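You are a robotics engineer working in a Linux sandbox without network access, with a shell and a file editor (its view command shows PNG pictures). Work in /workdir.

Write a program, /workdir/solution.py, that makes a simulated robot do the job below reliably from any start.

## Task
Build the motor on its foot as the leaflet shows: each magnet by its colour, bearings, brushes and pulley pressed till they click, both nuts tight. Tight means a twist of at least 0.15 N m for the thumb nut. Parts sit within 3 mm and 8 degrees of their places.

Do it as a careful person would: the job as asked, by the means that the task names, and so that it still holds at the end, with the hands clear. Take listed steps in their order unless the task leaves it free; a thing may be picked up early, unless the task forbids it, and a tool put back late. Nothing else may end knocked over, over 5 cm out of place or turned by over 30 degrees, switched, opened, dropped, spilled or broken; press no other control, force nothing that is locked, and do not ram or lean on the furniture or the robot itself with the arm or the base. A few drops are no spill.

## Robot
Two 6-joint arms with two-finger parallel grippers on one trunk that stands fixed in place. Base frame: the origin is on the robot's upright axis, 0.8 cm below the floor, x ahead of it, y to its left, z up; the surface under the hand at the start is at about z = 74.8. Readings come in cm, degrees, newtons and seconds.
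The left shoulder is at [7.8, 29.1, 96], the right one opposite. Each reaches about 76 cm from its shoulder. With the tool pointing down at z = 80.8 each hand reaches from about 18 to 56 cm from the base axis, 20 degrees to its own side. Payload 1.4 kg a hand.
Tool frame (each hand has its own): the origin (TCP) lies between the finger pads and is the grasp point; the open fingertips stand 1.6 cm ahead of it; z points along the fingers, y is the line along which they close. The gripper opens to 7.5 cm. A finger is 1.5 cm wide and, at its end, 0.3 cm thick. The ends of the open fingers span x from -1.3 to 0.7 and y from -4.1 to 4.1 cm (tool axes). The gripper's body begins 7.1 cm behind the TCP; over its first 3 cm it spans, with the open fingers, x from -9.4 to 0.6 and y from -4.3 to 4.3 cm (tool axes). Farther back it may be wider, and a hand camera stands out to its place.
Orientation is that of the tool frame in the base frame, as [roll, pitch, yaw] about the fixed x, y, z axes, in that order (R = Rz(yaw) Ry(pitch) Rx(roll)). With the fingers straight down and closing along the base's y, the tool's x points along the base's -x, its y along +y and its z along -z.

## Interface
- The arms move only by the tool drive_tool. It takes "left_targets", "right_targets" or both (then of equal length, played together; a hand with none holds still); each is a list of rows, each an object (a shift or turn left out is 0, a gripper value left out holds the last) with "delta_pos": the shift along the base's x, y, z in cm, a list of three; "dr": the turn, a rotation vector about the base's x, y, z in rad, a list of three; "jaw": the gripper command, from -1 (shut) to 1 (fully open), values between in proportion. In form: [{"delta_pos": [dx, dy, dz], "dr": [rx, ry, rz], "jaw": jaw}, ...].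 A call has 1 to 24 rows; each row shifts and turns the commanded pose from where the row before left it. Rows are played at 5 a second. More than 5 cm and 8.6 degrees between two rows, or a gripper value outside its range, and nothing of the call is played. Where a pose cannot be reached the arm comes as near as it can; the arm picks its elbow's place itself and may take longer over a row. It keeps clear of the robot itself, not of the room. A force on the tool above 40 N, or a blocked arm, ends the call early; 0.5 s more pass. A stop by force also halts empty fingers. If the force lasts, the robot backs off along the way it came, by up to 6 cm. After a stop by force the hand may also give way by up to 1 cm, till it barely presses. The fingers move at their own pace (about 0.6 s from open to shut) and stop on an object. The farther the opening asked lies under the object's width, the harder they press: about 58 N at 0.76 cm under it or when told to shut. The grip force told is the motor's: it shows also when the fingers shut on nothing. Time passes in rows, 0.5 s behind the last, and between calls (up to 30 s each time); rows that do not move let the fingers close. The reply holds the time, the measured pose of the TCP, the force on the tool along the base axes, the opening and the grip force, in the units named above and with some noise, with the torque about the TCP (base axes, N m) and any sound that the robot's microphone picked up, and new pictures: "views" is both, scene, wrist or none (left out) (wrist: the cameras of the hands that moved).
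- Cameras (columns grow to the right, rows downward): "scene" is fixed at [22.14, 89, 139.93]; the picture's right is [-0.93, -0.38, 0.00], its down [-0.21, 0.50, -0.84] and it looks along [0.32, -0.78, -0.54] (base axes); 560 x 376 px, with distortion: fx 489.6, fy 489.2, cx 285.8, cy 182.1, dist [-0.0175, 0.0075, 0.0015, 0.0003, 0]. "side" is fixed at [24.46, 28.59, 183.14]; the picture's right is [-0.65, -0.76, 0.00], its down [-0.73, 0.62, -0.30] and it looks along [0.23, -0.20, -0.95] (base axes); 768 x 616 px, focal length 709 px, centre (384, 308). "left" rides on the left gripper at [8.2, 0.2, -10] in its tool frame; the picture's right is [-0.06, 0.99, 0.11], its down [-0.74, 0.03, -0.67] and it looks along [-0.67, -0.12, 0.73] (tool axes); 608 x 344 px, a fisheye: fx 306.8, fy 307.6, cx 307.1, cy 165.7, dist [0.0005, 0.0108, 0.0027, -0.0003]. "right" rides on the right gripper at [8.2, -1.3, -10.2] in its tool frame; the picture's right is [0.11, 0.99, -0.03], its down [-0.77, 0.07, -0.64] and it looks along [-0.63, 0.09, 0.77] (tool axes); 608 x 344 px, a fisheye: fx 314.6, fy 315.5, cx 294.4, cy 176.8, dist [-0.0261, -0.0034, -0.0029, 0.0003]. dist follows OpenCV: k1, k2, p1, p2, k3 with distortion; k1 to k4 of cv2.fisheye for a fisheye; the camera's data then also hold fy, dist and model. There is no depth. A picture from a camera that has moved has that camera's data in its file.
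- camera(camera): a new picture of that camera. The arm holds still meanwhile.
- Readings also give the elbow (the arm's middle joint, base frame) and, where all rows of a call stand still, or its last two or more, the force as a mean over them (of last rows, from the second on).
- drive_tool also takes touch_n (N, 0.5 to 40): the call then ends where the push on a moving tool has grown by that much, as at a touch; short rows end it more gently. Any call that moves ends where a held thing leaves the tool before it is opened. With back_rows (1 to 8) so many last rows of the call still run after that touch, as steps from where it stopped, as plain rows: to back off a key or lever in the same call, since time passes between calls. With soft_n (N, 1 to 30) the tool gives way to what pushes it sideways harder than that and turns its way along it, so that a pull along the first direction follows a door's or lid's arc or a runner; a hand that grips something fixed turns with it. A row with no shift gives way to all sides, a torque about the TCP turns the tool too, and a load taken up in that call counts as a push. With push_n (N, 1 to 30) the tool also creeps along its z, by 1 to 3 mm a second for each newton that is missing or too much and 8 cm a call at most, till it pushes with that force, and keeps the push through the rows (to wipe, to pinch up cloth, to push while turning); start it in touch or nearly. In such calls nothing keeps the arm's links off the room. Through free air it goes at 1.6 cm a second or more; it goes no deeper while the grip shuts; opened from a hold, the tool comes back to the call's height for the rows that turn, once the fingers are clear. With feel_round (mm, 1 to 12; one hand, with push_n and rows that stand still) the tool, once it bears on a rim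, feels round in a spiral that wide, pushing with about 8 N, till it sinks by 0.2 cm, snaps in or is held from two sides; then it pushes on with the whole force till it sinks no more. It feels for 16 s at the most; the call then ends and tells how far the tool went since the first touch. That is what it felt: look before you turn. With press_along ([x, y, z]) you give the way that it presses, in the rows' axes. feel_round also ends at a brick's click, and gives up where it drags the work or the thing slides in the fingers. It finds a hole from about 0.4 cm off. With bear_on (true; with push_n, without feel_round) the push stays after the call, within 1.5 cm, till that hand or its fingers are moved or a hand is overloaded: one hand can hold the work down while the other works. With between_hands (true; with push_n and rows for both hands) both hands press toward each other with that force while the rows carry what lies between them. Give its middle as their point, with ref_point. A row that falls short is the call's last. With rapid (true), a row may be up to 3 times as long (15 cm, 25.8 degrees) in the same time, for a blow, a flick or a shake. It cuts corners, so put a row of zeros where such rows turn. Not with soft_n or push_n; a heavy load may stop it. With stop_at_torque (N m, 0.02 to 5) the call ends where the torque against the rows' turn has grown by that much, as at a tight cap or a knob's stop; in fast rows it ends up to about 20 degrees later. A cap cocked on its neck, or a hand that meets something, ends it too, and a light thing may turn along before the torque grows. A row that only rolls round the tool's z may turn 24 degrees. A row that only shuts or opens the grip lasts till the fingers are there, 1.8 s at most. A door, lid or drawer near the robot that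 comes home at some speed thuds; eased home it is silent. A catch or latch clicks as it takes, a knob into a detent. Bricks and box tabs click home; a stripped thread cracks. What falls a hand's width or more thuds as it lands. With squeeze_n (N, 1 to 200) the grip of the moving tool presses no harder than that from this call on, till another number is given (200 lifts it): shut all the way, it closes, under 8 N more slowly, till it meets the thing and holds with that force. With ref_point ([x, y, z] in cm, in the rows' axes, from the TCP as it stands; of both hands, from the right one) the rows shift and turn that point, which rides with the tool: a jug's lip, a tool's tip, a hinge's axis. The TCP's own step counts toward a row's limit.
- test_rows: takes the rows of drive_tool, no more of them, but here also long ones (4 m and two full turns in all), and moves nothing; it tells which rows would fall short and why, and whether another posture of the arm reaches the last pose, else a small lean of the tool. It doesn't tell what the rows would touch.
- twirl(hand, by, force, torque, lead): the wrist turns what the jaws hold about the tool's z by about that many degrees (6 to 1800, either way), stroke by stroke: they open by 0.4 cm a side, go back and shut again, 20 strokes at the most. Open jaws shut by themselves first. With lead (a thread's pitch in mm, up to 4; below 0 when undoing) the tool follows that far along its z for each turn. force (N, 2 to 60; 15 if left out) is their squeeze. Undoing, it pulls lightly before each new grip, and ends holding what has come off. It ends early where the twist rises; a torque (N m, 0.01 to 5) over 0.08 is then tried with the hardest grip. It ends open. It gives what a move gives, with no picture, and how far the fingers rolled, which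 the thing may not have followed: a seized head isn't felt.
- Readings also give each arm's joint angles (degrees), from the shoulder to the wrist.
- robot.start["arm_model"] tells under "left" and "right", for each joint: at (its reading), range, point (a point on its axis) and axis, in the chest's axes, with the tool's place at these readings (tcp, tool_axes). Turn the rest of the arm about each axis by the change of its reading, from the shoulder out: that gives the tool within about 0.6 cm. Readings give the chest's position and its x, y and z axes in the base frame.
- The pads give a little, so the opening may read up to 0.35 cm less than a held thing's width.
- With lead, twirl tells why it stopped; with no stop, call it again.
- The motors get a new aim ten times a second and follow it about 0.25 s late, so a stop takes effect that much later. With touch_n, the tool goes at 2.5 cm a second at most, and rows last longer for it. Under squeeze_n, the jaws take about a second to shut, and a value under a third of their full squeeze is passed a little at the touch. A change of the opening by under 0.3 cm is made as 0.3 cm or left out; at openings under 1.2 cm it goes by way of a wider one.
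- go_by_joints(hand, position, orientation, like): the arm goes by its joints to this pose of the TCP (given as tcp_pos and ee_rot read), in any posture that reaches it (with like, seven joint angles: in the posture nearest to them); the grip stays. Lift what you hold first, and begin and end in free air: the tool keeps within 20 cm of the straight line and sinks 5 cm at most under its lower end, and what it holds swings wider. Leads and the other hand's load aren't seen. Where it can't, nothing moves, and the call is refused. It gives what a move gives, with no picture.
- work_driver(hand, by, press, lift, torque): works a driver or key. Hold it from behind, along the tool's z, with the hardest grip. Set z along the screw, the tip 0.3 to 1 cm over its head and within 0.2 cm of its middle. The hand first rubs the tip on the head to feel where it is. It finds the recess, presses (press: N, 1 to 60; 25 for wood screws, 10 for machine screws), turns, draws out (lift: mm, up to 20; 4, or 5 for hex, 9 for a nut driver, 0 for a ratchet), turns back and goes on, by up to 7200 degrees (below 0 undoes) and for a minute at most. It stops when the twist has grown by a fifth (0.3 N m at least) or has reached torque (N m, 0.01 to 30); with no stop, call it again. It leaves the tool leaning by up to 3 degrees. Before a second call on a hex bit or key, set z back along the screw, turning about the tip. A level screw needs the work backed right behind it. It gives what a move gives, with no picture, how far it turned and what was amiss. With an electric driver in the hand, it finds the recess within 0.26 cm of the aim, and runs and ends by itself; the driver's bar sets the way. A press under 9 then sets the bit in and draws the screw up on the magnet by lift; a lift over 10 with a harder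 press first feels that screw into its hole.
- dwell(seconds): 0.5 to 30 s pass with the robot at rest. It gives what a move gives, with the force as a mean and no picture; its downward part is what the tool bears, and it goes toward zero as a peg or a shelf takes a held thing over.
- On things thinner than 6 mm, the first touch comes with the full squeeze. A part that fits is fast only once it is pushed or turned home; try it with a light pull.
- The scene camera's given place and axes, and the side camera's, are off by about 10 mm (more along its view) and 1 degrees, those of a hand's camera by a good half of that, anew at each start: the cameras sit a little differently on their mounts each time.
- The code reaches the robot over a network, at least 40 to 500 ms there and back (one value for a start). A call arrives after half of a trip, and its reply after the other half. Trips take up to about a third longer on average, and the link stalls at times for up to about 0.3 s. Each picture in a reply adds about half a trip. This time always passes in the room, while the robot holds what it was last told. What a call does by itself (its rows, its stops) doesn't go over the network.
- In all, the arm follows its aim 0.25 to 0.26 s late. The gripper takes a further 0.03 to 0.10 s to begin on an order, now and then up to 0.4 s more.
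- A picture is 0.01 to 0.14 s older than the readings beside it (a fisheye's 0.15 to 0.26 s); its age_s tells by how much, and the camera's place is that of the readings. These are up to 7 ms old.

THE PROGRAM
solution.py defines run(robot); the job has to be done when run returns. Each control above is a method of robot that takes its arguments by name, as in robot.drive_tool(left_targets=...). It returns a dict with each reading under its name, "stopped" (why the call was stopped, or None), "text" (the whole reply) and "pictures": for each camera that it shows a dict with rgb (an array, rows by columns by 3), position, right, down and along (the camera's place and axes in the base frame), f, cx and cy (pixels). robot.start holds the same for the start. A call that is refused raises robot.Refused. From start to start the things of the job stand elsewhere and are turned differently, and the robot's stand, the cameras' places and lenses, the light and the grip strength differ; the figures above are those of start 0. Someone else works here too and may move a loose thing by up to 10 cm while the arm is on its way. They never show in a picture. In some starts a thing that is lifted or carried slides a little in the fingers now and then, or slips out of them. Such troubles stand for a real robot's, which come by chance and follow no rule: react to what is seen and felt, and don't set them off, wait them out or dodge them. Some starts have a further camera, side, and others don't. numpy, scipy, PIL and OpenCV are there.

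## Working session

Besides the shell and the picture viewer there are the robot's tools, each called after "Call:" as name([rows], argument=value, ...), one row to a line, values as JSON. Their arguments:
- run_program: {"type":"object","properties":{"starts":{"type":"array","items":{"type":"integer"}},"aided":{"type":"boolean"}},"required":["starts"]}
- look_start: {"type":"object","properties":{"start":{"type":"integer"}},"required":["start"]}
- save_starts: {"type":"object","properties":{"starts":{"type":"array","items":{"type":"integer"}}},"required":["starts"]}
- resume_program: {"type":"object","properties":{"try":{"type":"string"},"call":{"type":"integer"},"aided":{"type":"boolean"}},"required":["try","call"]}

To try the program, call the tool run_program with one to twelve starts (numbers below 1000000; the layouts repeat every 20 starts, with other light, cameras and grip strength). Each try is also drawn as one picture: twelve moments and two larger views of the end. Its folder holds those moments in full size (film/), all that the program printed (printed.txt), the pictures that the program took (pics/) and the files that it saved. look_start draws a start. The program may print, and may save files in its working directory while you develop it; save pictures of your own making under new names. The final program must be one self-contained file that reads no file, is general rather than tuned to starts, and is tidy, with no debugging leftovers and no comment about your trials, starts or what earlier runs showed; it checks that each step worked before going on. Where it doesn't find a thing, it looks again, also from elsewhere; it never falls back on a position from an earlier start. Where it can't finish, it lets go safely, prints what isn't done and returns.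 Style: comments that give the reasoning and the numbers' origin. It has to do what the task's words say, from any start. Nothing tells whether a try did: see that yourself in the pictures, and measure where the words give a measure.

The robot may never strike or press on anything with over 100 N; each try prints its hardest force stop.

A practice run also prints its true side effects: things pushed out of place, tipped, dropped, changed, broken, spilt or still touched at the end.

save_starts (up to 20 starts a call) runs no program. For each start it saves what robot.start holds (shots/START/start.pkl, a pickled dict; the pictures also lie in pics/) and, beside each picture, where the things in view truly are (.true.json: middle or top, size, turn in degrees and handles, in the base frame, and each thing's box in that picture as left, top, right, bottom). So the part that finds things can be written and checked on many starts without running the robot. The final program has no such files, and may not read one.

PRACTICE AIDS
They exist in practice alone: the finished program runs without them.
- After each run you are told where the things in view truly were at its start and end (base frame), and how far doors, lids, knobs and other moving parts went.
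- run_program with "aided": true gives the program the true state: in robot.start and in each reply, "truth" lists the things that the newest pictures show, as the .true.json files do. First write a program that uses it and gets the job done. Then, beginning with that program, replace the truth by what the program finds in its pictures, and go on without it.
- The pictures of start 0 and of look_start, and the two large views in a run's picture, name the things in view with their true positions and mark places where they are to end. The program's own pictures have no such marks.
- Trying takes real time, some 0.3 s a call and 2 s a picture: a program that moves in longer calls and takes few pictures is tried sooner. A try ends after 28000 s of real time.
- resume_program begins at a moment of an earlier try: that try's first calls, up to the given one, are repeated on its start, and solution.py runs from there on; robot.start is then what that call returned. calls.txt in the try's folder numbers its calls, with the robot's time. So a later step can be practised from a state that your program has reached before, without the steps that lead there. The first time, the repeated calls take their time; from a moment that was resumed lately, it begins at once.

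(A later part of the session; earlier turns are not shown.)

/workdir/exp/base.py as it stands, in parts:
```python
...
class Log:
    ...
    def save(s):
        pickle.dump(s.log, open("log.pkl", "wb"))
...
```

```bash
cd /workdir && sed -n 1,330p src/j_hands.py
```

```text
# ---------------------------------------------------------------- looking, picking and placing

# Postures whose pictures overlap and cover an arm's side of the table, with the fingers 15 cm or more above it.
SURVEY = np.array([[-35, 12, 92, 76, 90, 0], [-25, 42, 58, 70, 90, -80], [-10, 42, 58, 80, 110, 70], [0, 0, 110, 70, 90, 0],
                   [10, 42, 58, 75, 70, -70], [25, 45, 55, 60, 90, 0], [30, 42, 58, 75, 70, 85], [50, 25, 80, 75, 105, 90],
                   [50, 10, 95, 75, 90, 20]], float)
HAND_HEIGHT = 25.0                     # the hands start about this far above the table


class Worker:
    """Knows where things are, and moves loose parts about."""

    def __init__(self, robot):
        self.robot = robot
        self.arms = left, right = [Arm(robot, "left"), Arm(robot, "right")]
        left.other, right.other = right, left
        self.table = Table(left.reading[2, 3] - HAND_HEIGHT)
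        self.room = Room(self.table)
        self.rng = np.random.default_rng(0)
        self.motor, self.flaws = [], []                            # the foot and what is fitted on it; what is amiss there
        self.scale, self.sway = None, 1.5                          # the kit's size; degrees that the shaft may lean by now
        self.keep_free, self.bad_spots = [], []                    # where nothing is to be set down
        self.last_seen, self.doubted, self.searches = {}, set(), 0
        self.sweeps, self.sweep_way, self.sweep_extra, self.block_drawn = 0, np.zeros(3), 0.0, False

    def picture(self, arm):
        reply = self.robot.camera(camera=arm.side)
        return View(arm, reply["pictures"][arm.side])

    def look(self, arm):
        view = self.picture(arm)
        self.table.register(view)
        arm.believe(view.T @ inverse(arm.mount))
        return view

    def survey(self):
        """Pictures the table from both arms, and calibrates them by it. Shut fingers hide the least."""
        views = []
        self.arms[1].follow([SURVEY[0]])
        for arm in self.arms:
            own = []
            for q in SURVEY:
                arm.follow([q], 4.0, jaw=0)
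                own.append(self.picture(arm))
            arm.follow([HOME], 4.0, jaw=OPEN)
            own.append(self.picture(arm))
            find_mount(arm, own[::3])
            views += own
        for view in views:
            view.T = view.predicted()
        self.table.calibrate(self.arms, views)
        for arm in self.arms:
            # The ranges hold for the readings. The wrist stops 3 degrees short of their ends; every margin has half of that.
            arm.kin.range = arm.kin.range + arm.offset[:, None] + np.outer([0, 0, 0, 1, 1, 1], [1.5, -1.5])
        return views

    def sweep(self):
        """New views of the whole table, each from a little beside a posture of the survey."""
        views = []
        for arm in self.arms:
            self.park(arm.other)
            for q in SURVEY + self.rng.uniform(-1, 1, SURVEY.shape) * [7, 0, 0, 5, 5, 20]:
                with contextlib.suppress(Failure):
                    self.go(arm, q, 0)
                    views.append(self.look(arm))
        return views

    def look_round(self, point):
        """Views of a point from above, from up to four different sides."""
        views = []
        for arm in self.arms * 2:
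            q = outlooks(self.room, arm, point, self.rng, 24, 40)
            if len(q):
                eyes = unit((arm.kin.forward(q) @ arm.mount)[:, :3, 3] - point)
                alike = sum(np.exp(6 * eyes @ unit(view.T[:3, 3] - point) - 6) for view in views)
                with contextlib.suppress(Failure):
                    self.go(arm, q[(travel(arm, q) / 60 + 2 * alike - 2 * eyes[:, 2]).argmin()], OPEN)
                    views.append(self.look(arm))
        return views

    def missing(self):
        known = [body.kind for body in self.room.bodies]
        return [kind for kind, (_, count) in KIT.items() for _ in range(count - known.count(kind))]

    def forget(self, body):
        if body in self.room.without(*self.motor):
            self.room.bodies.remove(body)
            self.last_seen[body.kind] = np.r_[body.middle()[:2], self.table.z]

    def find_anew(self, body, *riders):
        """Looks from several sides for a loose body near where it is thought to be; its riders go along."""
        views = self.look_round(body.middle())
        known = self.room.without(body, *riders)
        found = views and Finder(self.room, views, known, body.middle()).collect([body.kind], self.scale)
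        if not found:
            self.forget(body)
            raise Failure(f"the {body.kind} isn't found again")
        say("anew", body.kind, difference(found[0].T, body.T) * [57, 57, 57, 1, 1, 1], found[0].merit, tr(body.kind))
        for each in (*riders, body):
            each.T = found[0].T @ inverse(body.T) @ each.T

    def review(self, views):
        """Forgets the loose things that views from near by don't show in their places."""
        for body in self.room.without(*self.motor, *(arm.held for arm in self.arms)):
            near = [view for view in views if np.linalg.norm(view.T[:3, 3] - body.middle()) < 45]
            fit = Fit([body.at(body.T)], near, on_table(2, 0.15), self.room.without(body))
            if fit.count > 25 and fit.support < 0.27:
                say("review: lost", body.kind, "%.2f" % fit.support, fit.count, body.middle(), tr(body.kind))
                self.forget(body)

    def take_stock(self, views, near=None):
        """Looks for what is missing: first the foot, which tells the kit's size, then the block, which may hold parts."""
        if not views:
            raise Failure("there is no room to look")
        self.review(views)
        self.searches += near is None
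        finder = Finder(self.room, views, self.room.bodies, near, np.clip(self.searches, 1, 4))
        if not self.motor:
            self.motor = finder.collect(["foot"], None)
            self.room.bodies += self.motor
        if self.motor:
            self.scale = self.motor[0].scale
            for wanted in ({"block"}, KIT.keys() - {"block"}):
                new = finder.collect([kind for kind in self.missing() if kind in wanted], self.scale)
                say("found", *[f"{b.kind[:5]}{b.middle()[:2].round(1)}{b.T[2,2]:.0f}/{b.merit:.2f}" for b in new])
                self.room.bodies += new
        self.room.map_unknown()
        return finder

    def look_for(self, kind, place):
        """Looks from close by for a missing part, which may also hang or lean on something there."""
        if kind not in self.missing() or not self.motor:
            return
        say("LOOK AGAIN", kind, self.missing(), place)
        with contextlib.suppress(Failure):
            finder = self.take_stock(self.look_round(place), place)
            # Any pose fits some other thing too easily, so this is kept to where the part can have fallen.
            if kind in self.missing() and kind != "block" and np.linalg.norm(place - self.last_seen.get(kind, np.inf)) < 25:
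                self.room.bodies += finder.perched(kind, self.scale)
                self.room.map_unknown()

    def look_again(self):
        """Looks for missing parts where they were last seen, in the block, all over the table, and where their colour shows."""
        for kind, place in list(self.last_seen.items()):
            self.look_for(kind, place)
        for block in [body for body in self.room.bodies if body.kind == "block" and "brush" in self.missing()]:
            with contextlib.suppress(Failure):
                self.find_anew(block)
            self.look_for("brush", block.world([POCKET, 0, 0.6]))
        if self.missing():
            say("LOOK AGAIN", self.missing(), None)
            finder = self.take_stock(self.sweep())
            for kind in dict.fromkeys(self.missing()):
                lost = [self.last_seen[kind], self.motor[0].T[:3, 3]] if kind in self.last_seen else []
                for place in finder.places(kind, CHANNEL[KIT[kind][0]], 2) + lost:
                    self.look_for(kind, place)

    def headroom(self, arm, T, width, polite=False):
        """How far above pose T the hand is out from between things; if polite, it stays short of the other arm."""
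        heights = np.array([0, 1.5, 3, 4.5, 6, 8, 10, 12])
        q, margins = arm.kin.solve([shifted(T, height * UP) for height in heights])
        balls = arm_balls(arm, q, width)
        apart = self.room.arm_gaps(arm, balls).min(1)
        count = max(np.cumprod((margins > 3) & ((apart >= min(apart[0], 0.5)) | (not polite))).sum(), 1)
        return heights[np.minimum(self.room.gaps(balls[:count], (arm.held,)).min(1), 1.8).argmax()]

    def go(self, arm, goal, jaw=None, polite=False):
        """Moves through free air to a tool pose or to joint angles. Unless it is polite, the other arm makes way for it."""
        width = arm.width if jaw is None else jaw
        rise = self.headroom(arm, arm.tool(), arm.width, polite)
        if rise:
            self.glide(arm, shifted(arm.tool(), rise * UP), step=1.5, polite=polite)
        T = goal if np.ndim(goal) == 2 else arm.kin.forward(goal)
        rise = self.headroom(arm, T, width, polite)
        q = arm.kin.solve([shifted(T, rise * UP), T])[0]
        free = self.room.arm_gaps(arm, arm_balls(arm, q, width)).min() > 0.5
        corners = self.room.route(arm, q[0], width) if free else None
        if corners is None and not polite:
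            self.park(arm.other)
            corners = self.room.route(arm, q[0], width)
        if corners is None:
            raise Failure(f"the {arm.side} arm finds no free way")
        if np.abs(q[0] - arm.q).max() > 20:
            arm.residue = np.zeros(6)
        stopped = arm.follow(corners, jaw=jaw) or rise and arm.follow(arm.line(shifted(T, 0.8 * rise * UP), T), 1.2)
        if stopped:
            raise Failure(f"the {arm.side} arm was stopped: {stopped}")

    def park(self, arm):
        if np.abs(arm.angles() - HOME).max() > 5:
            self.go(arm, HOME, polite=True)

    def glide(self, arm, *poses, step=0.7, polite=False, **options):
        """Moves along straight lines through tool poses. Returns why it stopped early, or None."""
        corners = arm.line(*poses)
        if not polite and self.room.arm_gaps(arm, arm_balls(arm, np.array(corners), arm.width)).min() < 0.5:
            self.park(arm.other)
        return arm.follow(corners, step, **options)

    def slide(self, arm, shift, step=1.0, **options):
        return self.glide(arm, shifted(arm.tool(), shift), step=step, **options)

    def locate(self, arm, body, turn, shift):
        """Finds a body on the table anew. It lies at a known height, so a misfit in height is the camera's."""
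        view = self.look(arm)
        bases = [spread((0, 0, k * turn), (k * shift, k * shift, 0.08)) for k in (1, 3)]
        fit = widening_fit([body], [view], bases, self.room.without(body), 0.4)
        body.T = shifted(body.T, -fit.twist[5] * UP)
        arm.believe(shifted(arm.tool(), -fit.twist[5] * UP))
        return fit

    def make_sure(self, arm, body):
        """Measures a body from just above it, before it is touched."""
        fit = self.locate(arm, body, 4, 0.3)
        say("pick", body.kind, arm.side, "lean %.0f open %.1f" % (lean(arm.tool()), arm.width), fit.twist[2:], "sup %.2f" % fit.support)
        # A middling match is worth one second look. With few edge points the part is hidden, and the fingers will tell.
        if fit.support < (0.23 if body.kind in self.doubted else 0.33) and fit.count > 15:
            self.doubted.add(body.kind)
            self.forget(body)
            raise Failure(f"the {body.kind} isn't where it was")

    def pinch(self, grasp):
        """Takes a body, measuring it anew from just above it and once more with the fingers round it."""
        arm, body = grasp.arm, grasp.body
        T = body.T @ inverse(grasp.hold)
        rise = min(body.corners()[:, 2].max() - apply(T, TIP)[2], 2.5) + 1.8
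        self.go(arm, shifted(T, rise * UP), grasp.opening)
        self.make_sure(arm, body)
        T = body.T @ inverse(grasp.hold)
        self.glide(arm, shifted(T, (rise - 1.3) * UP), step=1.0)
        self.glide(arm, shifted(T, 0.2 * UP))
        self.locate(arm, body, 1, 0.1)
        arm.trim(body.T @ inverse(grasp.hold))
        arm.grip(0)
        self.feel_hold(grasp)

    def scoop(self, body, block):
        """Takes a brush out of the block's round pocket and lays it on the table, or first brings it away from the wall."""
        headings, leans = (a.ravel() for a in np.meshgrid(np.arange(-180, 180, 4), np.arange(12, 49, 4)))

        def poses(depth):
            # This offset from the pocket's middle lets both edges of the tapered fingers meet its rim together.
            aside = compass(*headings) * (0.024 * leans - 0.42)[:, None]
            raised = np.outer(0.6 * np.sin(np.radians(leans)), UP)
            return downward(block.world([POCKET, 0, 2.4 - depth]) + aside + raised, headings, leans)

        self.find_anew(body)
        # By as much as the last sweep went too far or fell short, the next one is shorter or longer.
        too_far = (body.middle() - block.world([POCKET, 0, 0])) @ self.sweep_way
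        self.sweep_extra = np.clip(self.sweep_extra - 0.8 * too_far, -0.5, 0.3)
        self.sweep_way = np.zeros(3)
        tools, across = poses(0.7), unit(np.cross(UP, body.T[:3, 2]))
        # Where the brush crosses the line between the fingers' deepest corners, and half the width of its 1.18 cm cap there.
        square = tools[:, :3, 1] @ across
        offsets, halves = (body.middle() - apply(tools, CORNER)) @ across / square, 0.59 * body.scale / np.abs(square)
        # For combing, the opened hand is tilted so that one finger reaches down by the wall and the other stays above the block.
        outs, combs = np.sign(offsets)[:, None] * tools[:, :3, 1], tools.copy()
        tilts = Rotation.from_rotvec(18 * np.cross(outs, UP), degrees=True)
        combs[:, :3, :3] = tilts.as_matrix() @ tools[:, :3, :3]
        combs = shifted(combs, apply(tools - combs, CORNER) + 0.85 * outs + 3.6 * tilts.apply(outs))
        by_wall = np.abs(offsets) > np.maximum(0.8 * body.scale - halves, 0.15)
        costs = np.array([rating(self.room, arm, tools, 2.2, block) + reach_cost(self.room, arm, poses(1.7))
                          + np.where(by_wall, rating(self.room, arm, combs, 7.2, block), 0) for arm in self.arms])
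        # The fingers' wedge stands upright at a lean of about 24 degrees.
        costs += np.where(np.abs(square) > 0.6, np.abs(leans - 24) / 12 + 3 * np.abs(offsets) + 20 * halves, np.inf)
        # Where three sweeps haven't helped, other headings are tried, and a far block is drawn nearer.
        costs += 8 * (self.sweeps > 3) * np.sin(np.radians(2 * headings + self.rng.uniform(0, 360)))
        side, k = np.unravel_index(costs.argmin(), costs.shape)
        if np.isinf(costs.min()) or self.sweeps == 3 and by_wall[k] and leans[k] > 40 and not self.block_drawn:
            self.sweeps += 1
            return self.rake(block)
        arm, opening = self.arms[side], min(2 * halves[k] + 0.75, 2.05 * body.scale)
        say("scoop", arm.side, headings[k], leans[k], "square %.2f offset %.2f" % (square[k], offsets[k]), block.local(body.middle()))
        if by_wall[k]:
            self.sweeps, self.sweep_way = self.sweeps + 1, -outs[k]
            # The more the finger leans, the thicker is the part of it that meets the brush.
            thickness = np.interp(leans[k], [36, 48], [0.2, 0.65])
            end = halves[k] + thickness - self.sweep_extra
            return self.comb(arm, block, inverse(block.T) @ combs[k], np.sign(offsets[k]), end)
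        self.go(arm, poses(-2.5)[k], opening)
        for depth in (-0.3, 0.6):
            self.locate(arm, block, 1.5, 0.2)
            T = shifted(poses(depth)[k], np.clip(offsets[k], -0.1, 0.1) * tools[k, :3, 1])
            self.glide(arm, T, free=depth < 0)
            arm.trim(T, across=0.08, along=0.25)
        self.land(arm)
        say("  at", block.local(apply(arm.tool(), CORNER)))
        arm.wiggle(0.2)
        # The fingers go deeper as they close; 0.3 cm is the least by which the opening can change.
        for width in (opening, opening - 0.32):
            arm.play([arm.command] * 2, jaw=width)
            self.land(arm)
            say("  at", arm.width, block.local(apply(arm.tool(), CORNER)))
        arm.grip(0)
        self.locate(arm, block, 2, 0.3)
        body.T = shifted(body.T, block.world([POCKET, 0, 1.0]) - body.middle())
        self.feel_hold(Grasp(arm, body, None, 1.18 * body.scale, opening, np.sign(square[k]) * across @ body.T[:3, :3]))
        self.lift(arm)
        self.set_down(arm, self.stops(body))

    def comb(self, arm, block, T, side, end):
        """From pose T in the block's axes, a finger goes down by the pocket's wall and opens to `end` cm from its middle."""
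        self.go(arm, shifted(block.T @ T, 3 * UP), 7.2)
        for rise in (1.0, 0.0):
            self.locate(arm, block, 1.5, 0.2)
            self.glide(arm, shifted(block.T @ T, rise * UP))
        arm.trim(block.T @ T, CORNER - [0, 3.6 * side, 0], along=0.2)
        # Its pad meets the wall about 1.66 from the middle, and pushes the block on by a millimetre or two.
        wall = 7.2 - 2.1 * (1.66 * block.scale + 0.15 - 0.85)
        arm.play([arm.command] * 2, jaw=wall)
        self.slide(arm, -1.2 * UP, 0.4, free=False)
        self.land(arm, CORNER - [0, wall / 2 * side, 0])
        say("  comb", arm.width, block.local(apply(arm.tool(), CORNER - [0, wall / 2 * side, 0])))
        for share in (1 / 3, 2 / 3, 1):
            arm.play([arm.command], jaw=wall + 2.1 * share * max(1.66 * block.scale - end, 0))
        arm.grip()
        self.slide(arm, 2.5 * UP)
        self.locate(arm, block, 2, 0.3)

    def rakings(self, body):
        """Ways to rake a thing past what is fixed: the arm, the side on which it is hooked, turns of the tool, and the pull."""
        arm = min(self.arms, key=lambda arm: np.linalg.norm(body.middle() - arm.kin.base))
        out, fixed = unit((body.middle() - arm.kin.base) * [1, 1, 0]), self.room.without(body, *self.loose())
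        # Shut and rolled on its side, a hand reaches 6 cm farther than it pinches.
        stretched = downward(0, np.full(15, signed_angle(np.eye(3)[0], out, UP)), np.arange(27, 70, 3))
        tools = np.vstack([spun(T) for T in stretched])
        # The block has to stay within 5 cm of its place; and within 50 cm of a shoulder, reach isn't what is lacking.
        lengths = [3.0] * (not self.block_drawn) if body.kind == "block" else [7.5, 5.0, 3.0]
```

```bash
cd /workdir && sed -n 330,603p src/j_hands.py
```

```text
        lengths = [3.0] * (not self.block_drawn) if body.kind == "block" else [7.5, 5.0, 3.0]
        for length, turn in itertools.product(lengths if (body.middle() - arm.kin.base) @ out > 50 else [], (0, 25, -25)):
            pull = about(UP, turn) @ out * -length
            if not in_the_way(fixed, track(body, pull, 2.0)):
                yield arm, out, tools[tools[:, 2, 0] < 0], pull
        # A cornered part goes away from the motor, in a direction in which it doesn't run into what it leans on.
        tools = downward(0, *(a.ravel() for a in np.meshgrid(np.arange(-180, 180, 10), np.arange(-30, 46, 15))))
        away = unit((body.middle() - self.motor[0].middle()) * [1, 1, 0])
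        rims = body.edges(body.middle() - 30 * UP)[0] + 0.3 * UP
        for turn in sorted(self.rng.uniform(-110, 110, 14 * body.cornered), key=abs):
            pull = about(UP, turn) @ away * 4
            gaps = np.min([other.distance(rims + np.linspace(0, pull, 17)[:, None]).min(1) for other in fixed], 0)
            if gaps.min() > min(gaps[0], 0.1) - 0.05:
                yield from ((either, -unit(pull), tools, pull) for either in (arm, arm.other))

    def rake(self, body):
        """Hooks the shut fingers behind a thing's edge, and draws it to where a hand can get at it."""
        riders = [other for other in self.room.without(body) if self.bearer(other) is body]
        for arm, out, tools, pull in self.rakings(body):
            section = np.array([far * out + high * UP for far in np.arange(0, 8, 0.1) for high in np.arange(-0.6, 6, 0.1)])
            section = section[body.distance(body.middle() + section) < 0.05]
            edge = max(section, key=lambda point: point @ (out + UP * (0.7 if body.cornered else 1.5)), default=0 * UP)
            tools = shifted(tools, edge + 0.6 * out - apply(tools, CORNER))
            places = body.middle() + np.linspace(0, pull, 5)
            costs = 0.6 * sum(rating(self.room, arm, shifted(tools, place), 0.0, body) for place in places)
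            if np.isfinite(costs.min()):
                break
        else:
            self.forget(body)
            raise Failure(f"no hand can get at the {body.kind}")
        T = tools[(costs + 10 * tools[:, 2, 2]).argmin()]
        blockers = in_the_way([other for other in self.loose() if other not in (body, *riders)], track(body, pull, 0.8))
        if blockers and len(self.keep_free) < 2 and not body.cornered:
            return self.put_aside(blockers, np.vstack(track(body, pull, 0.8)))
        self.go(arm, shifted(T, body.middle() + 2 * UP), 0)
        self.make_sure(arm, body)
        self.glide(arm, shifted(T, body.middle() + 0.3 * UP))
        arm.trim(shifted(T, body.middle() + 0.3 * UP), along=0.3)
        if body.cornered:
            self.slide(arm, -0.6 * UP, 0.3, free=False)            # any deeper, the fingers might catch on the motor
        else:
            self.land(arm)
            arm.play([arm.q] * 3, push=-2 * UP)
        say("rake", pull, body.kind, arm.side, T[2, 2], arm.q, apply(arm.tool(), CORNER) - body.middle(), tr(body.kind))
        self.slide(arm, pull, 0.4, free=False)
        say("  raked", apply(arm.tool(), CORNER) - body.middle())
        arm.grip()
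        self.slide(arm, 3 * UP)
        self.block_drawn |= body.kind == "block"
        body.cornered = False
        for each in (body, *riders):
            each.T = shifted(each.T, pull)
        self.find_anew(body, *riders)

    def feel_hold(self, grasp):
        """Checks what the shut fingers hold."""
        arm, body = grasp.arm, grasp.body
        skew, tips = signed_angle(body.T[:3, :3] @ grasp.way, arm.tool()[:3, 1], UP), apply(arm.tool(), TIP)
        body.T = pose(about(UP, skew), tips) @ shifted(body.T, -tips)
        fit = self.locate(arm, body, 3 + 0.2 * abs(skew), 0.15 + 0.005 * abs(skew))
        say("  width", arm.width, "%.2f" % grasp.width, "skew %.0f moved" % skew, fit.twist[2:], "sup %.2f" % fit.support)
        if abs(arm.width + 0.15 - grasp.width) > 0.45 or fit.support < 0.23 and fit.count > 15:
            arm.grip(min(arm.width + 0.6, OPEN))
            self.slide(arm, 3 * UP)
            self.forget(body)
            raise Failure(f"the fingers missed the {body.kind}")
        arm.held, arm.hold, arm.grasp = body, inverse(arm.tool()) @ body.T, grasp._replace(width=arm.width + 0.15)
        body.cornered = False

    def lift(self, arm):
        weight = WEIGHTS.get(arm.held.kind, 0.1) * self.scale ** 3
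        arm.expect_weight(0.4 * weight)
        self.slide(arm, 3 * UP, push=weight * UP)

    def let_go(self, arm, spare, rise):
        arm.held.T, arm.held = arm.tool() @ arm.hold, None
        arm.grip(min(arm.grasp.width + spare, OPEN))
        self.slide(arm, rise * UP)

    def best_goal(self, arm, goals, extra=0.0, rise=0.0):
        """Of several poses, the one in which the part is best set down as it now sits in the fingers."""
        tools = goals @ inverse(arm.hold)
        for lift in (0.1, 0.4, 1.0):
            costs = rating(self.room, arm, shifted(tools, lift * UP), arm.grasp.opening, arm.held, rise) + extra
            if np.isfinite(costs.min(initial=np.inf)):
                return goals[costs.argmin()]
        raise Failure(f"the {arm.held.kind} can't be set down as it is held")

    def set_down(self, arm, goals, extra=0.0):
        """Lowers the held part till the table bears it, lets go, and sees where it has come to rest."""
        body = arm.held
        try:
            goal = self.best_goal(arm, goals, extra)
        except Failure:
            goal = self.best_goal(arm, *self.rough_stops(arm))
            say("ROUGH STOP")
        self.go(arm, shifted(goal @ inverse(arm.hold), 2 * UP))
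        self.measure_hold(arm, [self.look(arm)])
        T = goal @ inverse(arm.hold)
        self.glide(arm, shifted(T, 0.5 * UP))
        self.land(arm)
        say("  down", difference(arm.tool(), T) * [57, 57, 57, 1, 1, 1])
        self.let_go(arm, arm.grasp.opening - arm.grasp.width, max(3.5, body.corners()[:, 2].max() - apply(T, TIP)[2]))
        body.T = resting(body, self.table.z)
        fit = self.locate(arm, body, 4, 0.4)
        say("  rests", fit.twist[2:], "sup %.2f" % fit.support, tr(body.kind))
        if fit.support < 0.3:
            self.bad_spots.append(body.middle())                   # something unseen may lie there
            self.forget(body)
            raise Failure(f"the {body.kind} didn't stay where it was set down")

    def lower(self, arm, depth, point=TIP):
        """Lowers the hand by the shoulder alone, so that no other joint breaks loose."""
        turn = depth / -arm.sinking(point)[2]
        return arm.play([arm.q + [0, arm.band(arm.q)[1] + turn * share, 0, 0, 0, 0] for share in np.linspace(0, 1, 7)])

    def land(self, arm, point=TIP):
        """Lowers the hand, half a centimetre at a time, till something bears it."""
        for _ in range(5):
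            before, turn = apply(arm.tool(), point)[2], 0.5 / -arm.sinking(point)[2]
            start = max(arm.command[1], arm.q[1] + arm.band(arm.q)[1])
            arm.play([np.r_[arm.q[0], start + turn * share, arm.q[2:]] for share in (0.3, 0.7, 1)])
            if before - apply(arm.tool(), point)[2] < 0.2:
                break

    def measure_hold(self, arm, views):
        """Finds how the part sits in the fingers: it can turn about their closing line and slide between the pads."""
        body = arm.held
        body.T = arm.tool() @ arm.hold
        basis = np.kron(np.eye(2), arm.tool()[:3, :3]) @ spread((0.7, 2.5, 0.7), (0.15, 0.05, 0.15))
        fit = widening_fit([body], views, (basis, 3 * basis), self.room.without(body), 0.38, pivot=apply(arm.tool(), TIP))
        before = arm.hold  # dbg
        arm.hold = inverse(arm.tool()) @ body.T
        say("  weight %.1f" % arm.push[2], "hold change", difference(arm.hold, before) * [57, 57, 57, 1, 1, 1], "sup %.2f" % fit.support, fit.count, np.sqrt(np.diag(fit.doubt)) * [57, 57, 57, 10, 10, 10])
        return fit

    def free_spots(self, body):
        """Places on the table with much room round them: two that each arm reaches easily, and two that both reach."""
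        spots = np.array([[x, y, self.table.z] for x in range(30, 54, 2) for y in range(-36, 37, 2)], float)
        others = self.room.without(body)
        room = np.min([other.distance(spots + 0.5 * UP) - 0.4 * np.ptp(other.corners()[:, 2]) for other in others], 0)
        reach = np.array([np.linalg.norm((spots - arm.kin.base)[:, :2], axis=1) for arm in self.arms])
        costs = 10 / np.maximum(room - 0.6 * body.shape.radius, 0.01) + np.clip(reach.max(0) - 52, 0, 10) / 6
        costs += np.maximum(33 - reach.min(0), 0)                      # nearer to its shoulder, a leaning hand is cramped
        costs += sum(4 * (np.linalg.norm(spots - spot, axis=1) < 6) for spot in self.bad_spots[-2:])
        for balls in self.keep_free:
            low = balls[balls[:, 2] - balls[:, 3] < body.corners()[:, 2].max() + 2]
            if len(low):
                costs[(cdist(spots[:, :2], low[:, :2]) - low[:, 3]).min(1) < body.shape.radius + 1.5] = np.inf
        found = []
        for distances in (*reach, reach.max(0) - 8) * 2:
            totals = costs + np.maximum(np.abs(distances - 40) - 5, 0)
            if totals.min() < 12:
                found.append(spots[totals.argmin()])
                costs[np.linalg.norm(spots - found[-1], axis=1) < 7] = np.inf
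        return found

    def stops(self, body):
        """Poses in which the body can be laid down for a change of grasp."""
        faces = [resting(body, self.table.z)]
        if body.kind not in ("brush", "armature") and not upright(body):
            # Set on its end a little askew, a squat part rights itself; that spares the hand some of the quarter turn.
            askew = 5 if body.shape.box[1, 2] > 3 else 25
            faces += [pose(about(axis, askew + end)) for end in (0, 180)[:1 + either_end(body)]
                      for axis in compass(0, 180, 90, 270)[:2 if askew == 5 else 4]]
        return self.placings(body, faces)

    def rough_stops(self, arm):
        """Poses in which the held part touches the table anyhow, and what it costs that it has to tip from there to rest."""
        body = arm.held
        faces = downward(0, np.zeros(9), np.arange(-15, 46, 7.5)) @ arm.hold
        poses = self.placings(body, faces)
        tips = [10 * np.linalg.norm(difference(resting(body.at(T), 0.0), T)[:3]) for T in faces]
        return poses, np.resize(np.repeat(tips, 12), len(poses))

    def placings(self, body, faces):
        """Poses on the free spots, for each way of lying and every 30 degrees about the upright."""
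        centred = [shifted(T, -body.at(T).middle() * [1, 1, 0]) for T in faces]
        centred = [grounded(body.at(T), 0.0) for T in centred]
        return np.reshape([spun(pose(None, spot), 12) @ T for spot in self.free_spots(body) for T in centred], (-1, 4, 4))

    def transfer(self, body, goals, rise, liking):
        if either_end(body) and not upright(body):
            goals = np.vstack([goals, reversed_pose(body, goals)])
        if body.T[2, 2] < -0.7 and (goals[:, 2, 2] > 0.7).all():
            # A part that lies upside down is first tipped as far as a hand can, to fall on its side or the right way up.
            for tilt in range(62, 112, 7):
                sides = self.placings(body, [pose(about(axis, tilt)) for axis in compass(0, 90, 180, 270)])
                with contextlib.suppress(Failure):
                    plan = Transfer(self.room, self.arms, body, sides, self.stops(body), any_lean, 0.0, self.rng)
                    say("turn over", tilt, plan.direct)
                    plan.direct = False
                    return plan
        return Transfer(self.room, self.arms, body, goals, self.stops(body), liking, rise, self.rng)

    def fetch(self, body, goals, rise, liking):
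        """Takes a body so that it can be set into one of the goal poses, changing the grasp on the table if need be."""
        for _ in range(8):
            if either_end(body) and body.T[2, 2] < -0.7:
                body.T = reversed_pose(body, body.T)
            block = self.bearer(body)
            if body.kind == "brush" and body.T[2, 2] > 0.7 and block:
                body.T = pose(block.T[:3, :3], body.T[:3, 3])      # its slot tells its turn better than its small cap does
            t0 = time.time()  # dbg
            try:
                plan = self.transfer(body, goals, rise, liking)
            except Failure:
                self.get_at(body)
                continue
            say("fetch", body.kind, "hops", len(plan.best_way()) // 2, "cost %.1f" % plan.onward[0], "%.1fs" % (time.time() - t0))
            arm = plan.grasp.arm
            self.pinch(plan.grasp)
            self.lift(arm)
            if not plan.direct:
                self.set_down(arm, plan.ends, plan.end_costs)
                continue
            if either_end(body) and plan.goal[2, 2] < -0.7:
                arm.hold, body.T = reversed_pose(body, arm.hold), reversed_pose(body, body.T)
            return arm
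        raise Failure(f"the {body.kind} can't be brought into a good grasp")

    def bearer(self, body):
        """The block, if a body is in it."""
        return next((block for block in self.room.without(body) if block.kind == "block" and block.covers(body.middle())), None)

    def get_at(self, body):
        """Helps where no plain grasp is found."""
        block = self.bearer(body)
        if block and np.linalg.norm(block.local(body.middle()) - [POCKET, 0, 1]) < 1.5:
            self.scoop(body, block)
        elif self.has_fallen(body) and not body.cornered:
            say("cornered", body.kind, self.motor[0].local(body.middle()), body.T[2, :3])
            body.cornered = True
        elif not self.make_room(body):
            self.rake(body if body.cornered else block or body)

    def has_fallen(self, body):
        """Whether a part that was lost has turned up on something, askew by more than 7 degrees, or close beside the foot."""
        askew = np.linalg.norm(difference(resting(body, self.table.z), body.T) * [4, 4, 4, 0, 0, 1]) > 0.5
        beside = self.motor[0].distance(body.corners()).min() < 1.5
        return body.kind in self.last_seen and (askew or beside) and not (body.kind == "brush" and self.bearer(body))

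    def loose(self):
        return [body for body in self.room.without(*self.motor) if body.kind in PINCHES]

    def put_aside(self, bodies, balls):
        """Moves loose parts to where they don't touch the balls."""
        self.keep_free.append(balls)
        try:
            for body in sorted(bodies, key=lambda body: body.T[0, 3]):
                goals = self.stops(body)
                if is_round(body):
                    goals = goals[goals[:, 2, 2] > 0.7]            # on its side it would roll off
                self.set_down(self.fetch(body, goals, 0.0, any_lean), goals)
        finally:
            self.keep_free.pop()

    def make_room(self, body):
        """Clears away the few parts that most keep an arm from a body. Tells whether there were any."""
        movable, options = [other for other in self.loose() if other is not body], {}
        for arm in self.arms:
            poses, rows = trial_grasps(body, self.rng, 3000)
            chosen = self.rng.permutation(np.flatnonzero(np.isfinite(reach_cost(self.room, arm, poses))))[:60]
            for T, width in zip(poses[chosen], rows[chosen, 0]):
                balls = np.vstack(swollen(arm, arm_balls(arm, arm.kin.solve([T, shifted(T, 3 * UP)])[0], min(width + 1, OPEN))))
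                blockers = tuple(other for other in movable if (other.distance(balls[:, :3]) - balls[:, 3]).min() < 0.3)
                if blockers and self.room.gaps(balls, (body, *movable)).min() > 0:
                    options.setdefault(blockers, []).append(balls)
        if not options or len(self.keep_free) > 2:
            return False
        blockers = max(options, key=lambda blockers: len(options[blockers]) / 4 ** len(blockers))
        say("make room", body.kind, [b.kind for b in blockers])
        self.put_aside(blockers, options[blockers][0])
        return True
```

```bash
cd /workdir && cat src/c_arm.py
```

```text
# ---------------------------------------------------------------- arms

# These four describe this type of arm, as measured from commands against readings and from readings against pictures.
# Degrees that a joint stays behind its command for friction, unloaded and for each N m it bears, and half its gear play.
FRICTION = np.array([[0.4, 0.55, 0.58, 0.75, 0.75, 0.85], [0, 0.11, 0.06, 0.28, 0, 0]])
PLAY = np.array([0.17, 0.08, 0.05, 0.1, 0.13, 0.16])
# N m that a motor gives for each degree between command and reading.
STIFFNESS = np.radians([80.0, 80.0, 80.0, 10.0, 10.0, 10.0])
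# Degrees that the two bending wrist joints sag, unread, under the level hand's weight.
SAG = (0.8, 0.35)

OPEN = 7.5                             # the gripper's full opening
# The middle of the fingers' ends, and their corner on the camera's side, in tool axes.
TIP, CORNER = np.array([[0.03, 0.0, 1.6], [0.63, 0.0, 1.6]])
# Postures with the tool down: at work in front of the robot, and out of the way, high on the arm's own side.
WORKING, HOME = np.array([[20.0, 35, 100, 45, 90, 0], [-20.0, 8, 98, 74, 90, 0]])


class Failure(Exception):
    """A step didn't work; the caller looks again and tries anew."""


class Arm:
    """Drives an arm by its joints. q is what the motors read, command what they are told, angles() where the links truly are."""

    def __init__(self, robot, side):
        self.robot, self.side = robot, side
        self.kin = Kinematics(robot.start, side)
        picture = robot.start["pictures"][side]
        self.lens = Lens(picture)
        self.read(robot.start)
        self.stated_mount = inverse(self.reading) @ stated_pose(picture)
        self.mount = self.stated_mount
        # Between readings and true angles lie the calibrated offsets, what the last picture showed beyond them, and the play.
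        self.offset, self.residue, self.slack = np.zeros(6), np.zeros(6), np.zeros(6)
        self.command, self.friction = self.q.copy(), FRICTION
        self.lag_doubt = np.diag(np.r_[0.3 * FRICTION.ravel(), np.zeros(7)] ** 2)
        self.push, self.push_point = np.zeros(3), TIP
        self.other = self.held = self.hold = self.grasp = None     # hold is the held body's pose in tool axes
        self.clicks = 0

    def read(self, reply):
        side = self.side
        turn = Rotation.from_euler("xyz", reply[side + "_ee_rot"], degrees=True).as_matrix()
        self.reading = pose(turn, reply[side + "_tcp_pos"])
        self.q = self.kin.refine(np.array(reply[side + "_joint angles"])[list(self.kin.JOINTS)], self.reading)
        self.width = reply[side + "_grip_width"]
        self.force = np.array(reply.get(side + "_mean force", reply[side + "_contact_force"]))
        self.torque = np.array(reply[side + "_wrist_torque"])
        self.reply = reply

    def bend(self, q):
        """What the true joint angles have beyond the motors' readings q."""
        pitch, swing = math.radians(180 - q[1] - q[2] - q[3]), math.radians(90 - q[4])
        return self.offset + [0, 0, 0, SAG[0] * math.sin(pitch), SAG[1] * math.sin(swing) * math.cos(pitch), 0]

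    def angles(self):
        return self.q + self.bend(self.q) - self.slack + self.residue

    def tool(self):
        return self.kin.forward(self.angles())

    def loads(self, q):
        """A row of ones, and one of the N m that the arm's own weight puts on each joint."""
        # Held level, the upper arm, the forearm (with its 13 degree crank) and the hand make 7.7, 4.8 and 1.3 N m.
        moments = np.sin(np.radians([q[1], q[1] + q[2] - 13, 180 - q[1] - q[2] - q[3]])) * [7.7, 4.8, 1.3]
        return np.abs([np.ones(6), [0, moments.sum(), moments[1:].sum(), moments[2], 0, 0]])

    def band(self, q):
        return (self.friction * self.loads(q)).sum(0)

    def strain(self, q, force):
        """How far the commands must lie beyond the joints for the hand to exert a force at its push point."""
        return self.kin.jacobian(q, apply(self.kin.forward(q), self.push_point))[3:].T @ force / 100 / STIFFNESS

    def play(self, commands, jaw=None, push=None, **options):
        """Plays joint commands as rows, while the hand's force goes over to push. Returns why it stopped early, or None."""
        push = self.push if push is None else np.array(push, float)
        for first in range(0, len(commands), 24):                  # a call takes 24 rows
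            part = np.array([self.command, *commands[first:first + 24]])
            strains = [self.strain(q, force) for q, force in zip(part, np.linspace(self.push, push, len(part)))]
            twists = [difference(b, a) for a, b in itertools.pairwise(self.kin.forward(part + strains))]
            rows = [{"delta_pos": twist[3:].tolist(), "dr": twist[:3].tolist()} for twist in twists]
            if jaw is not None:
                rows[0]["jaw"] = float(np.clip(2 * jaw / OPEN - 1, -1, 1))
            before = self.q
            self.read(self.robot.drive_tool(**{self.side + "_targets": rows}, **options))
            self.clicks += str(self.reply.get("heard")).count("snap") - str(self.reply.get("heard")).count("pop")
            stopped = self.reply["stopped"] or ("out of reach" if "out of reach" in self.reply["text"] else None)
            # Each link trails its motor, by up to the play, on the side from which the motor last came.
            came_from = before - self.slack
            for command in () if stopped else part[1:]:
                came_from = np.where(np.abs(command - part[-1]) > 2 * self.band(self.q) + 0.6, command, came_from)
            self.slack = np.clip(self.q - came_from, -PLAY, PLAY)
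            self.command, self.push = part[-1], push
            # After a stop the robot goes on from where both hands are; short of reach, from where this one has got to.
            for arm in (self, self.other)[:bool(stopped) + bool(self.reply["stopped"])]:
                arm.read(self.reply)
                arm.command, arm.push = arm.q.copy(), np.zeros(3)
            if self.held and self.width < self.grasp.width - 0.6:  # the pads' give explains 0.35 at most
                raise Failure(f"the {self.held.kind} slipped out")
            if stopped:
                return stopped
        return None

    def steps(self, corners, step):
        """Joint commands along a polyline from the present command, at most `step` cm of tool travel apart."""
        out, last = [], self.command
        for corner in corners:
            twists = np.array([self.kin.jacobian(q) @ np.radians(corner - last) for q in np.linspace(last, corner, 5)])
            turn, shift = np.linalg.norm(twists.reshape(-1, 2, 3), axis=2).max(0)
            # A row may hold 5 cm and 0.15 rad, so a radian counts for 36 cm with a little to spare.
            count = int(max(shift, 36 * turn, 0.5 * np.abs(corner - last).max()) / step) + 1
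            out += [last + (corner - last) * (i + 1) / count for i in range(count)]
            last = corner
        return out

    def follow(self, corners, step=3.0, free=True, **options):
        """Goes through sets of true joint angles; each command leads its joint by the friction band and the play."""
        start, motor, slack, way, lead = self.q, self.q, self.slack, np.zeros(6), []
        for corner in corners:
            goal = corner - self.bend(corner) - self.residue
            moves = np.abs(goal + slack - motor) > 0.1
            turned = np.where(moves, np.sign(goal + slack - motor), way)
            if (turned != way).any():
                lead.append(motor + turned * self.band(motor))
            way, slack = turned, np.where(moves, turned * PLAY, slack)
            motor = np.where(moves, goal + slack, motor)
            lead.append(motor + way * self.band(motor))
        commands = [self.command] + self.steps(lead, step)
        # The last step is eased out, so that no joint overshoots.
        ending = [commands[-1] + (commands[-2] - commands[-1]) * share for share in (0.35, 0.08, 0)]
        stopped = self.play(commands[1:-1] + ending, **options)
        if "the other arm" in self.reply["text"]:
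            raise Failure("the arms are in each other's way")
        if free and not stopped:
            self.learn_lag(np.where(np.abs(self.q - start) > 0.15, way, 0))
        return stopped

    def learn_lag(self, way):
        """A joint that has just moved rests one band behind its command.

        A Kalman filter shares out what differs among the friction, the commanded pose's slow drift and the load's weight.
        """
        offsets = np.c_[np.degrees(np.linalg.inv(self.kin.jacobian(self.q))), self.strain(self.q, UP)]
        H = np.hstack([*map(np.diag, way * self.loads(self.q)), offsets])[way != 0]
        error = (self.command - self.q - way * self.band(self.q))[way != 0]
        # In free air no joint rests far outside its band; if one seems to, the commanded pose isn't what it is taken for.
        astray = max((np.abs(self.command - self.q) - self.band(self.q)).max() - 1.0, 0)
        P = self.lag_doubt + np.diag(np.repeat([0, 1e-4 + 0.01 * astray, 0.012 + 0.5 * astray, 0], [12, 3, 3, 1]) ** 2)
        # Where a joint comes to rest scatters by a quarter of a degree; large errors count less, as they may come from a touch.
        gain = P @ H.T @ np.linalg.inv(H @ P @ H.T + np.diag(0.25 ** 2 + 0.3 * error ** 2))
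        step, self.lag_doubt = gain @ error, P - gain @ H @ P
        self.friction = self.friction + step[:12].reshape(2, 6)
        self.command, self.push = self.command - offsets @ step[12:], self.push + step[18] * UP

    def expect_weight(self, doubt):
        self.lag_doubt[18], self.lag_doubt[:, 18], self.lag_doubt[18, 18] = 0, 0, doubt ** 2

    def line(self, *poses):
        """Joint angles along the straight ways from the tool's pose through the given ones."""
        way = []
        for a, b in itertools.pairwise((self.tool(), *poses)):
            twist = difference(b, a)
            count = int(max(np.linalg.norm(twist[3:]) / 2.0, np.linalg.norm(twist[:3]) / 0.1)) + 1
            way += [moved(a, twist * (i + 1) / count) for i in range(count)]
        corners, margins = self.kin.solve(way)
        if margins.min() < 1:
            raise Failure("a straight move leaves the arm's reach")
        return list(corners)

    def grip(self, opening=None):
        """Sets the opening, and takes off whatever force the hand exerts, by 5 N a row at most."""
        self.expect_weight(0)
        self.play(self.steps([self.q], 2.0) + [self.q] * (int(np.linalg.norm(self.push) / 5) + 2), jaw=opening, push=np.zeros(3))

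    def wiggle(self, reach=0.15):
        """Rubs the held part over a square that reaches so many cm each way.

        The last joint, the stiffest at the fingers, shakes it along their closing line while the wrist draws it across.
        """
        J, band = self.kin.jacobian(self.q)[3:] * math.radians(1), self.band(self.q)
        across = np.r_[0, 0, 0, np.linalg.lstsq(J[:, 3:5], np.cross(UP, self.reading[:3, 1]) * reach, rcond=None)[0], 0]
        drift = np.outer(np.interp(range(1, 24), [0, 6, 17, 23], [0, 1, -1, 0]), across)
        shake = np.outer(np.resize([1, 0, -1, 0], 23), np.eye(6)[5] * (band[5] + reach / np.linalg.norm(J[:, 5])))
        self.play([*self.command + shake + drift + np.sign(np.gradient(drift, axis=0)) * band, self.command])

    def nudge(self, change):
        """Turns motors by fractions of a degree: their commands creep up to where the friction lets go."""
        goal, way = self.q + change, np.sign(change)
        for lead in np.arange(-0.3, 1.2, 0.13):
            if not way.any():
                break
            self.play(self.steps([goal + way * (self.band(goal) + lead)], 4.0))
            way = np.where((goal - self.q) * way > 0.09, way, 0)

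    def sinking(self, point):
        """How a point of the tool moves for each degree by which the shoulder alone lowers the arm."""
        return self.kin.jacobian(self.angles(), apply(self.tool(), point))[3:, 1] * math.radians(1)

    def trim(self, T, point=TIP, across=0.12, along=0.12, tilt=2.5, tries=3):
        """Brings a point of the tool to where pose T has it, by as few joints as will do.

        The tolerances are in cm across and along the way on which the shoulder lowers it, and in degrees.
        """
        way, weight = unit(self.sinking(point)), np.eye(6) / math.radians(tilt)
        weight[3:, 3:] = np.eye(3) / across + np.outer(way, way) * (1 / along - 1 / across)
        for _ in range(tries):
            here = self.tool() @ pose(None, point)
            error = weight @ difference(T @ pose(None, point), here)
            J = weight @ self.kin.jacobian(self.angles(), here[:3, 3]) * math.radians(1)
            best, change = error @ error - 0.5, np.zeros(6)
            for used in map(np.array, list(itertools.product((0, 1), repeat=6))[1:]):
                x = np.linalg.lstsq(J * used, error, rcond=None)[0] * used
                # A joint that breaks loose jumps by some 0.15 degrees at least, and lands within about 0.1.
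                x = np.sign(x) * np.maximum(np.abs(x), 0.15)
                cost = ((J @ x - error) ** 2).sum() + ((J * used * 0.1) ** 2).sum()
                if cost < best:
                    best, change = cost, x
            if not change.any():
                break
            self.nudge(np.where(change != 0, change + np.sign(change) * PLAY - self.slack, 0))

    def believe(self, T):
        """Takes T, which a picture showed, for the tool's true pose."""
        self.residue = self.residue + self.kin.solve(T)[0] - self.angles()
        if self.held:
            self.held.T = T @ self.hold
```

```bash
cd /workdir && ls runs/041_start125/pics | grep png | awk -F_ '$1>=500' | tr '\n' ' '; echo; ls runs/041_start125/film; cat runs/041_start125/pics/$(ls runs/041_start125/pics | grep json | tail -1) | head -c 900
```

```text
509_left.png 521_left.png 524_right.png 528_left.png 530_right.png 532_left.png 535_right.png 538_left.png 541_right.png 545_right.png 548_right.png 556_right.png 564_left.png 566_right.png 569_left.png 571_right.png 573_left.png 575_right.png 578_left.png 580_right.png 586_left.png 589_left.png 627_left.png 635_left.png 637_right.png 639_left.png 641_right.png 643_left.png 645_right.png 648_left.png 651_right.png 654_left.png 658_left.png 696_left.png 703_left.png 705_right.png 709_left.png 712_right.png 714_left.png 716_right.png 719_left.png 721_right.png 724_left.png 727_left.png 766_left.png 773_left.png 775_right.png 777_left.png 779_right.png 781_left.png 783_right.png 786_left.png 788_right.png 796_left.png 798_right.png 800_left.png 802_right.png 807_left.png 810_left.png 840_left.png 847_left.png 849_right.png 852_left.png 854_right.png 857_left.png 859_right.png 861_left.png 863_right.png 873_left.png 875_right.png 877_left.png 879_right.png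 889_left.png 891_right.png 893_left.png 896_right.png 
00_0s.png
01_44s.png
02_125s.png
03_181s.png
04_252s.png
05_354s.png
06_550s.png
07_758s.png
08_938s.png
09_1100s.png
10_1353s.png
11_1540s.png
{"position": [17.03, -24.53, 94.67], "right": [0.3429, 0.7186, 0.605], "down": [0.7014, -0.6243, 0.344], "along": [0.6248, 0.3064, -0.7181], "f": 307.4, "cx": 311.7, "cy": 177.9, "fy": 308.3, "dist": [0.0258, -0.0089, -0.0034, 0.0009], "model": "fisheye", "age_s": 0.205}
```

```bash
cd /workdir && cat > /tmp/mont.py <<'E'
import sys
from PIL import Image, ImageDraw
d=sys.argv[1]; names=sys.argv[3:]
ims=[Image.open(f"{d}/{n}.png").convert("RGB") for n in names]
w,h=ims[0].size
cols=3
rows=(len(ims)+cols-1)//cols
M=Image.new("RGB",(cols*w,rows*h))
for i,(im,n) in enumerate(zip(ims,names)):
    ImageDraw.Draw(im).text((4,4),n,fill=(255,255,0))
    M.paste(im,((i%cols)*w,(i//cols)*h))
M.save(sys.argv[2])
E
python3 /tmp/mont.py runs/041_start125/pics /tmp/m.png 586_left 589_left 627_left 654_left 658_left 696_left 724_left 727_left 766_left 807_left 810_left 840_left
```

```text
(no output)
```

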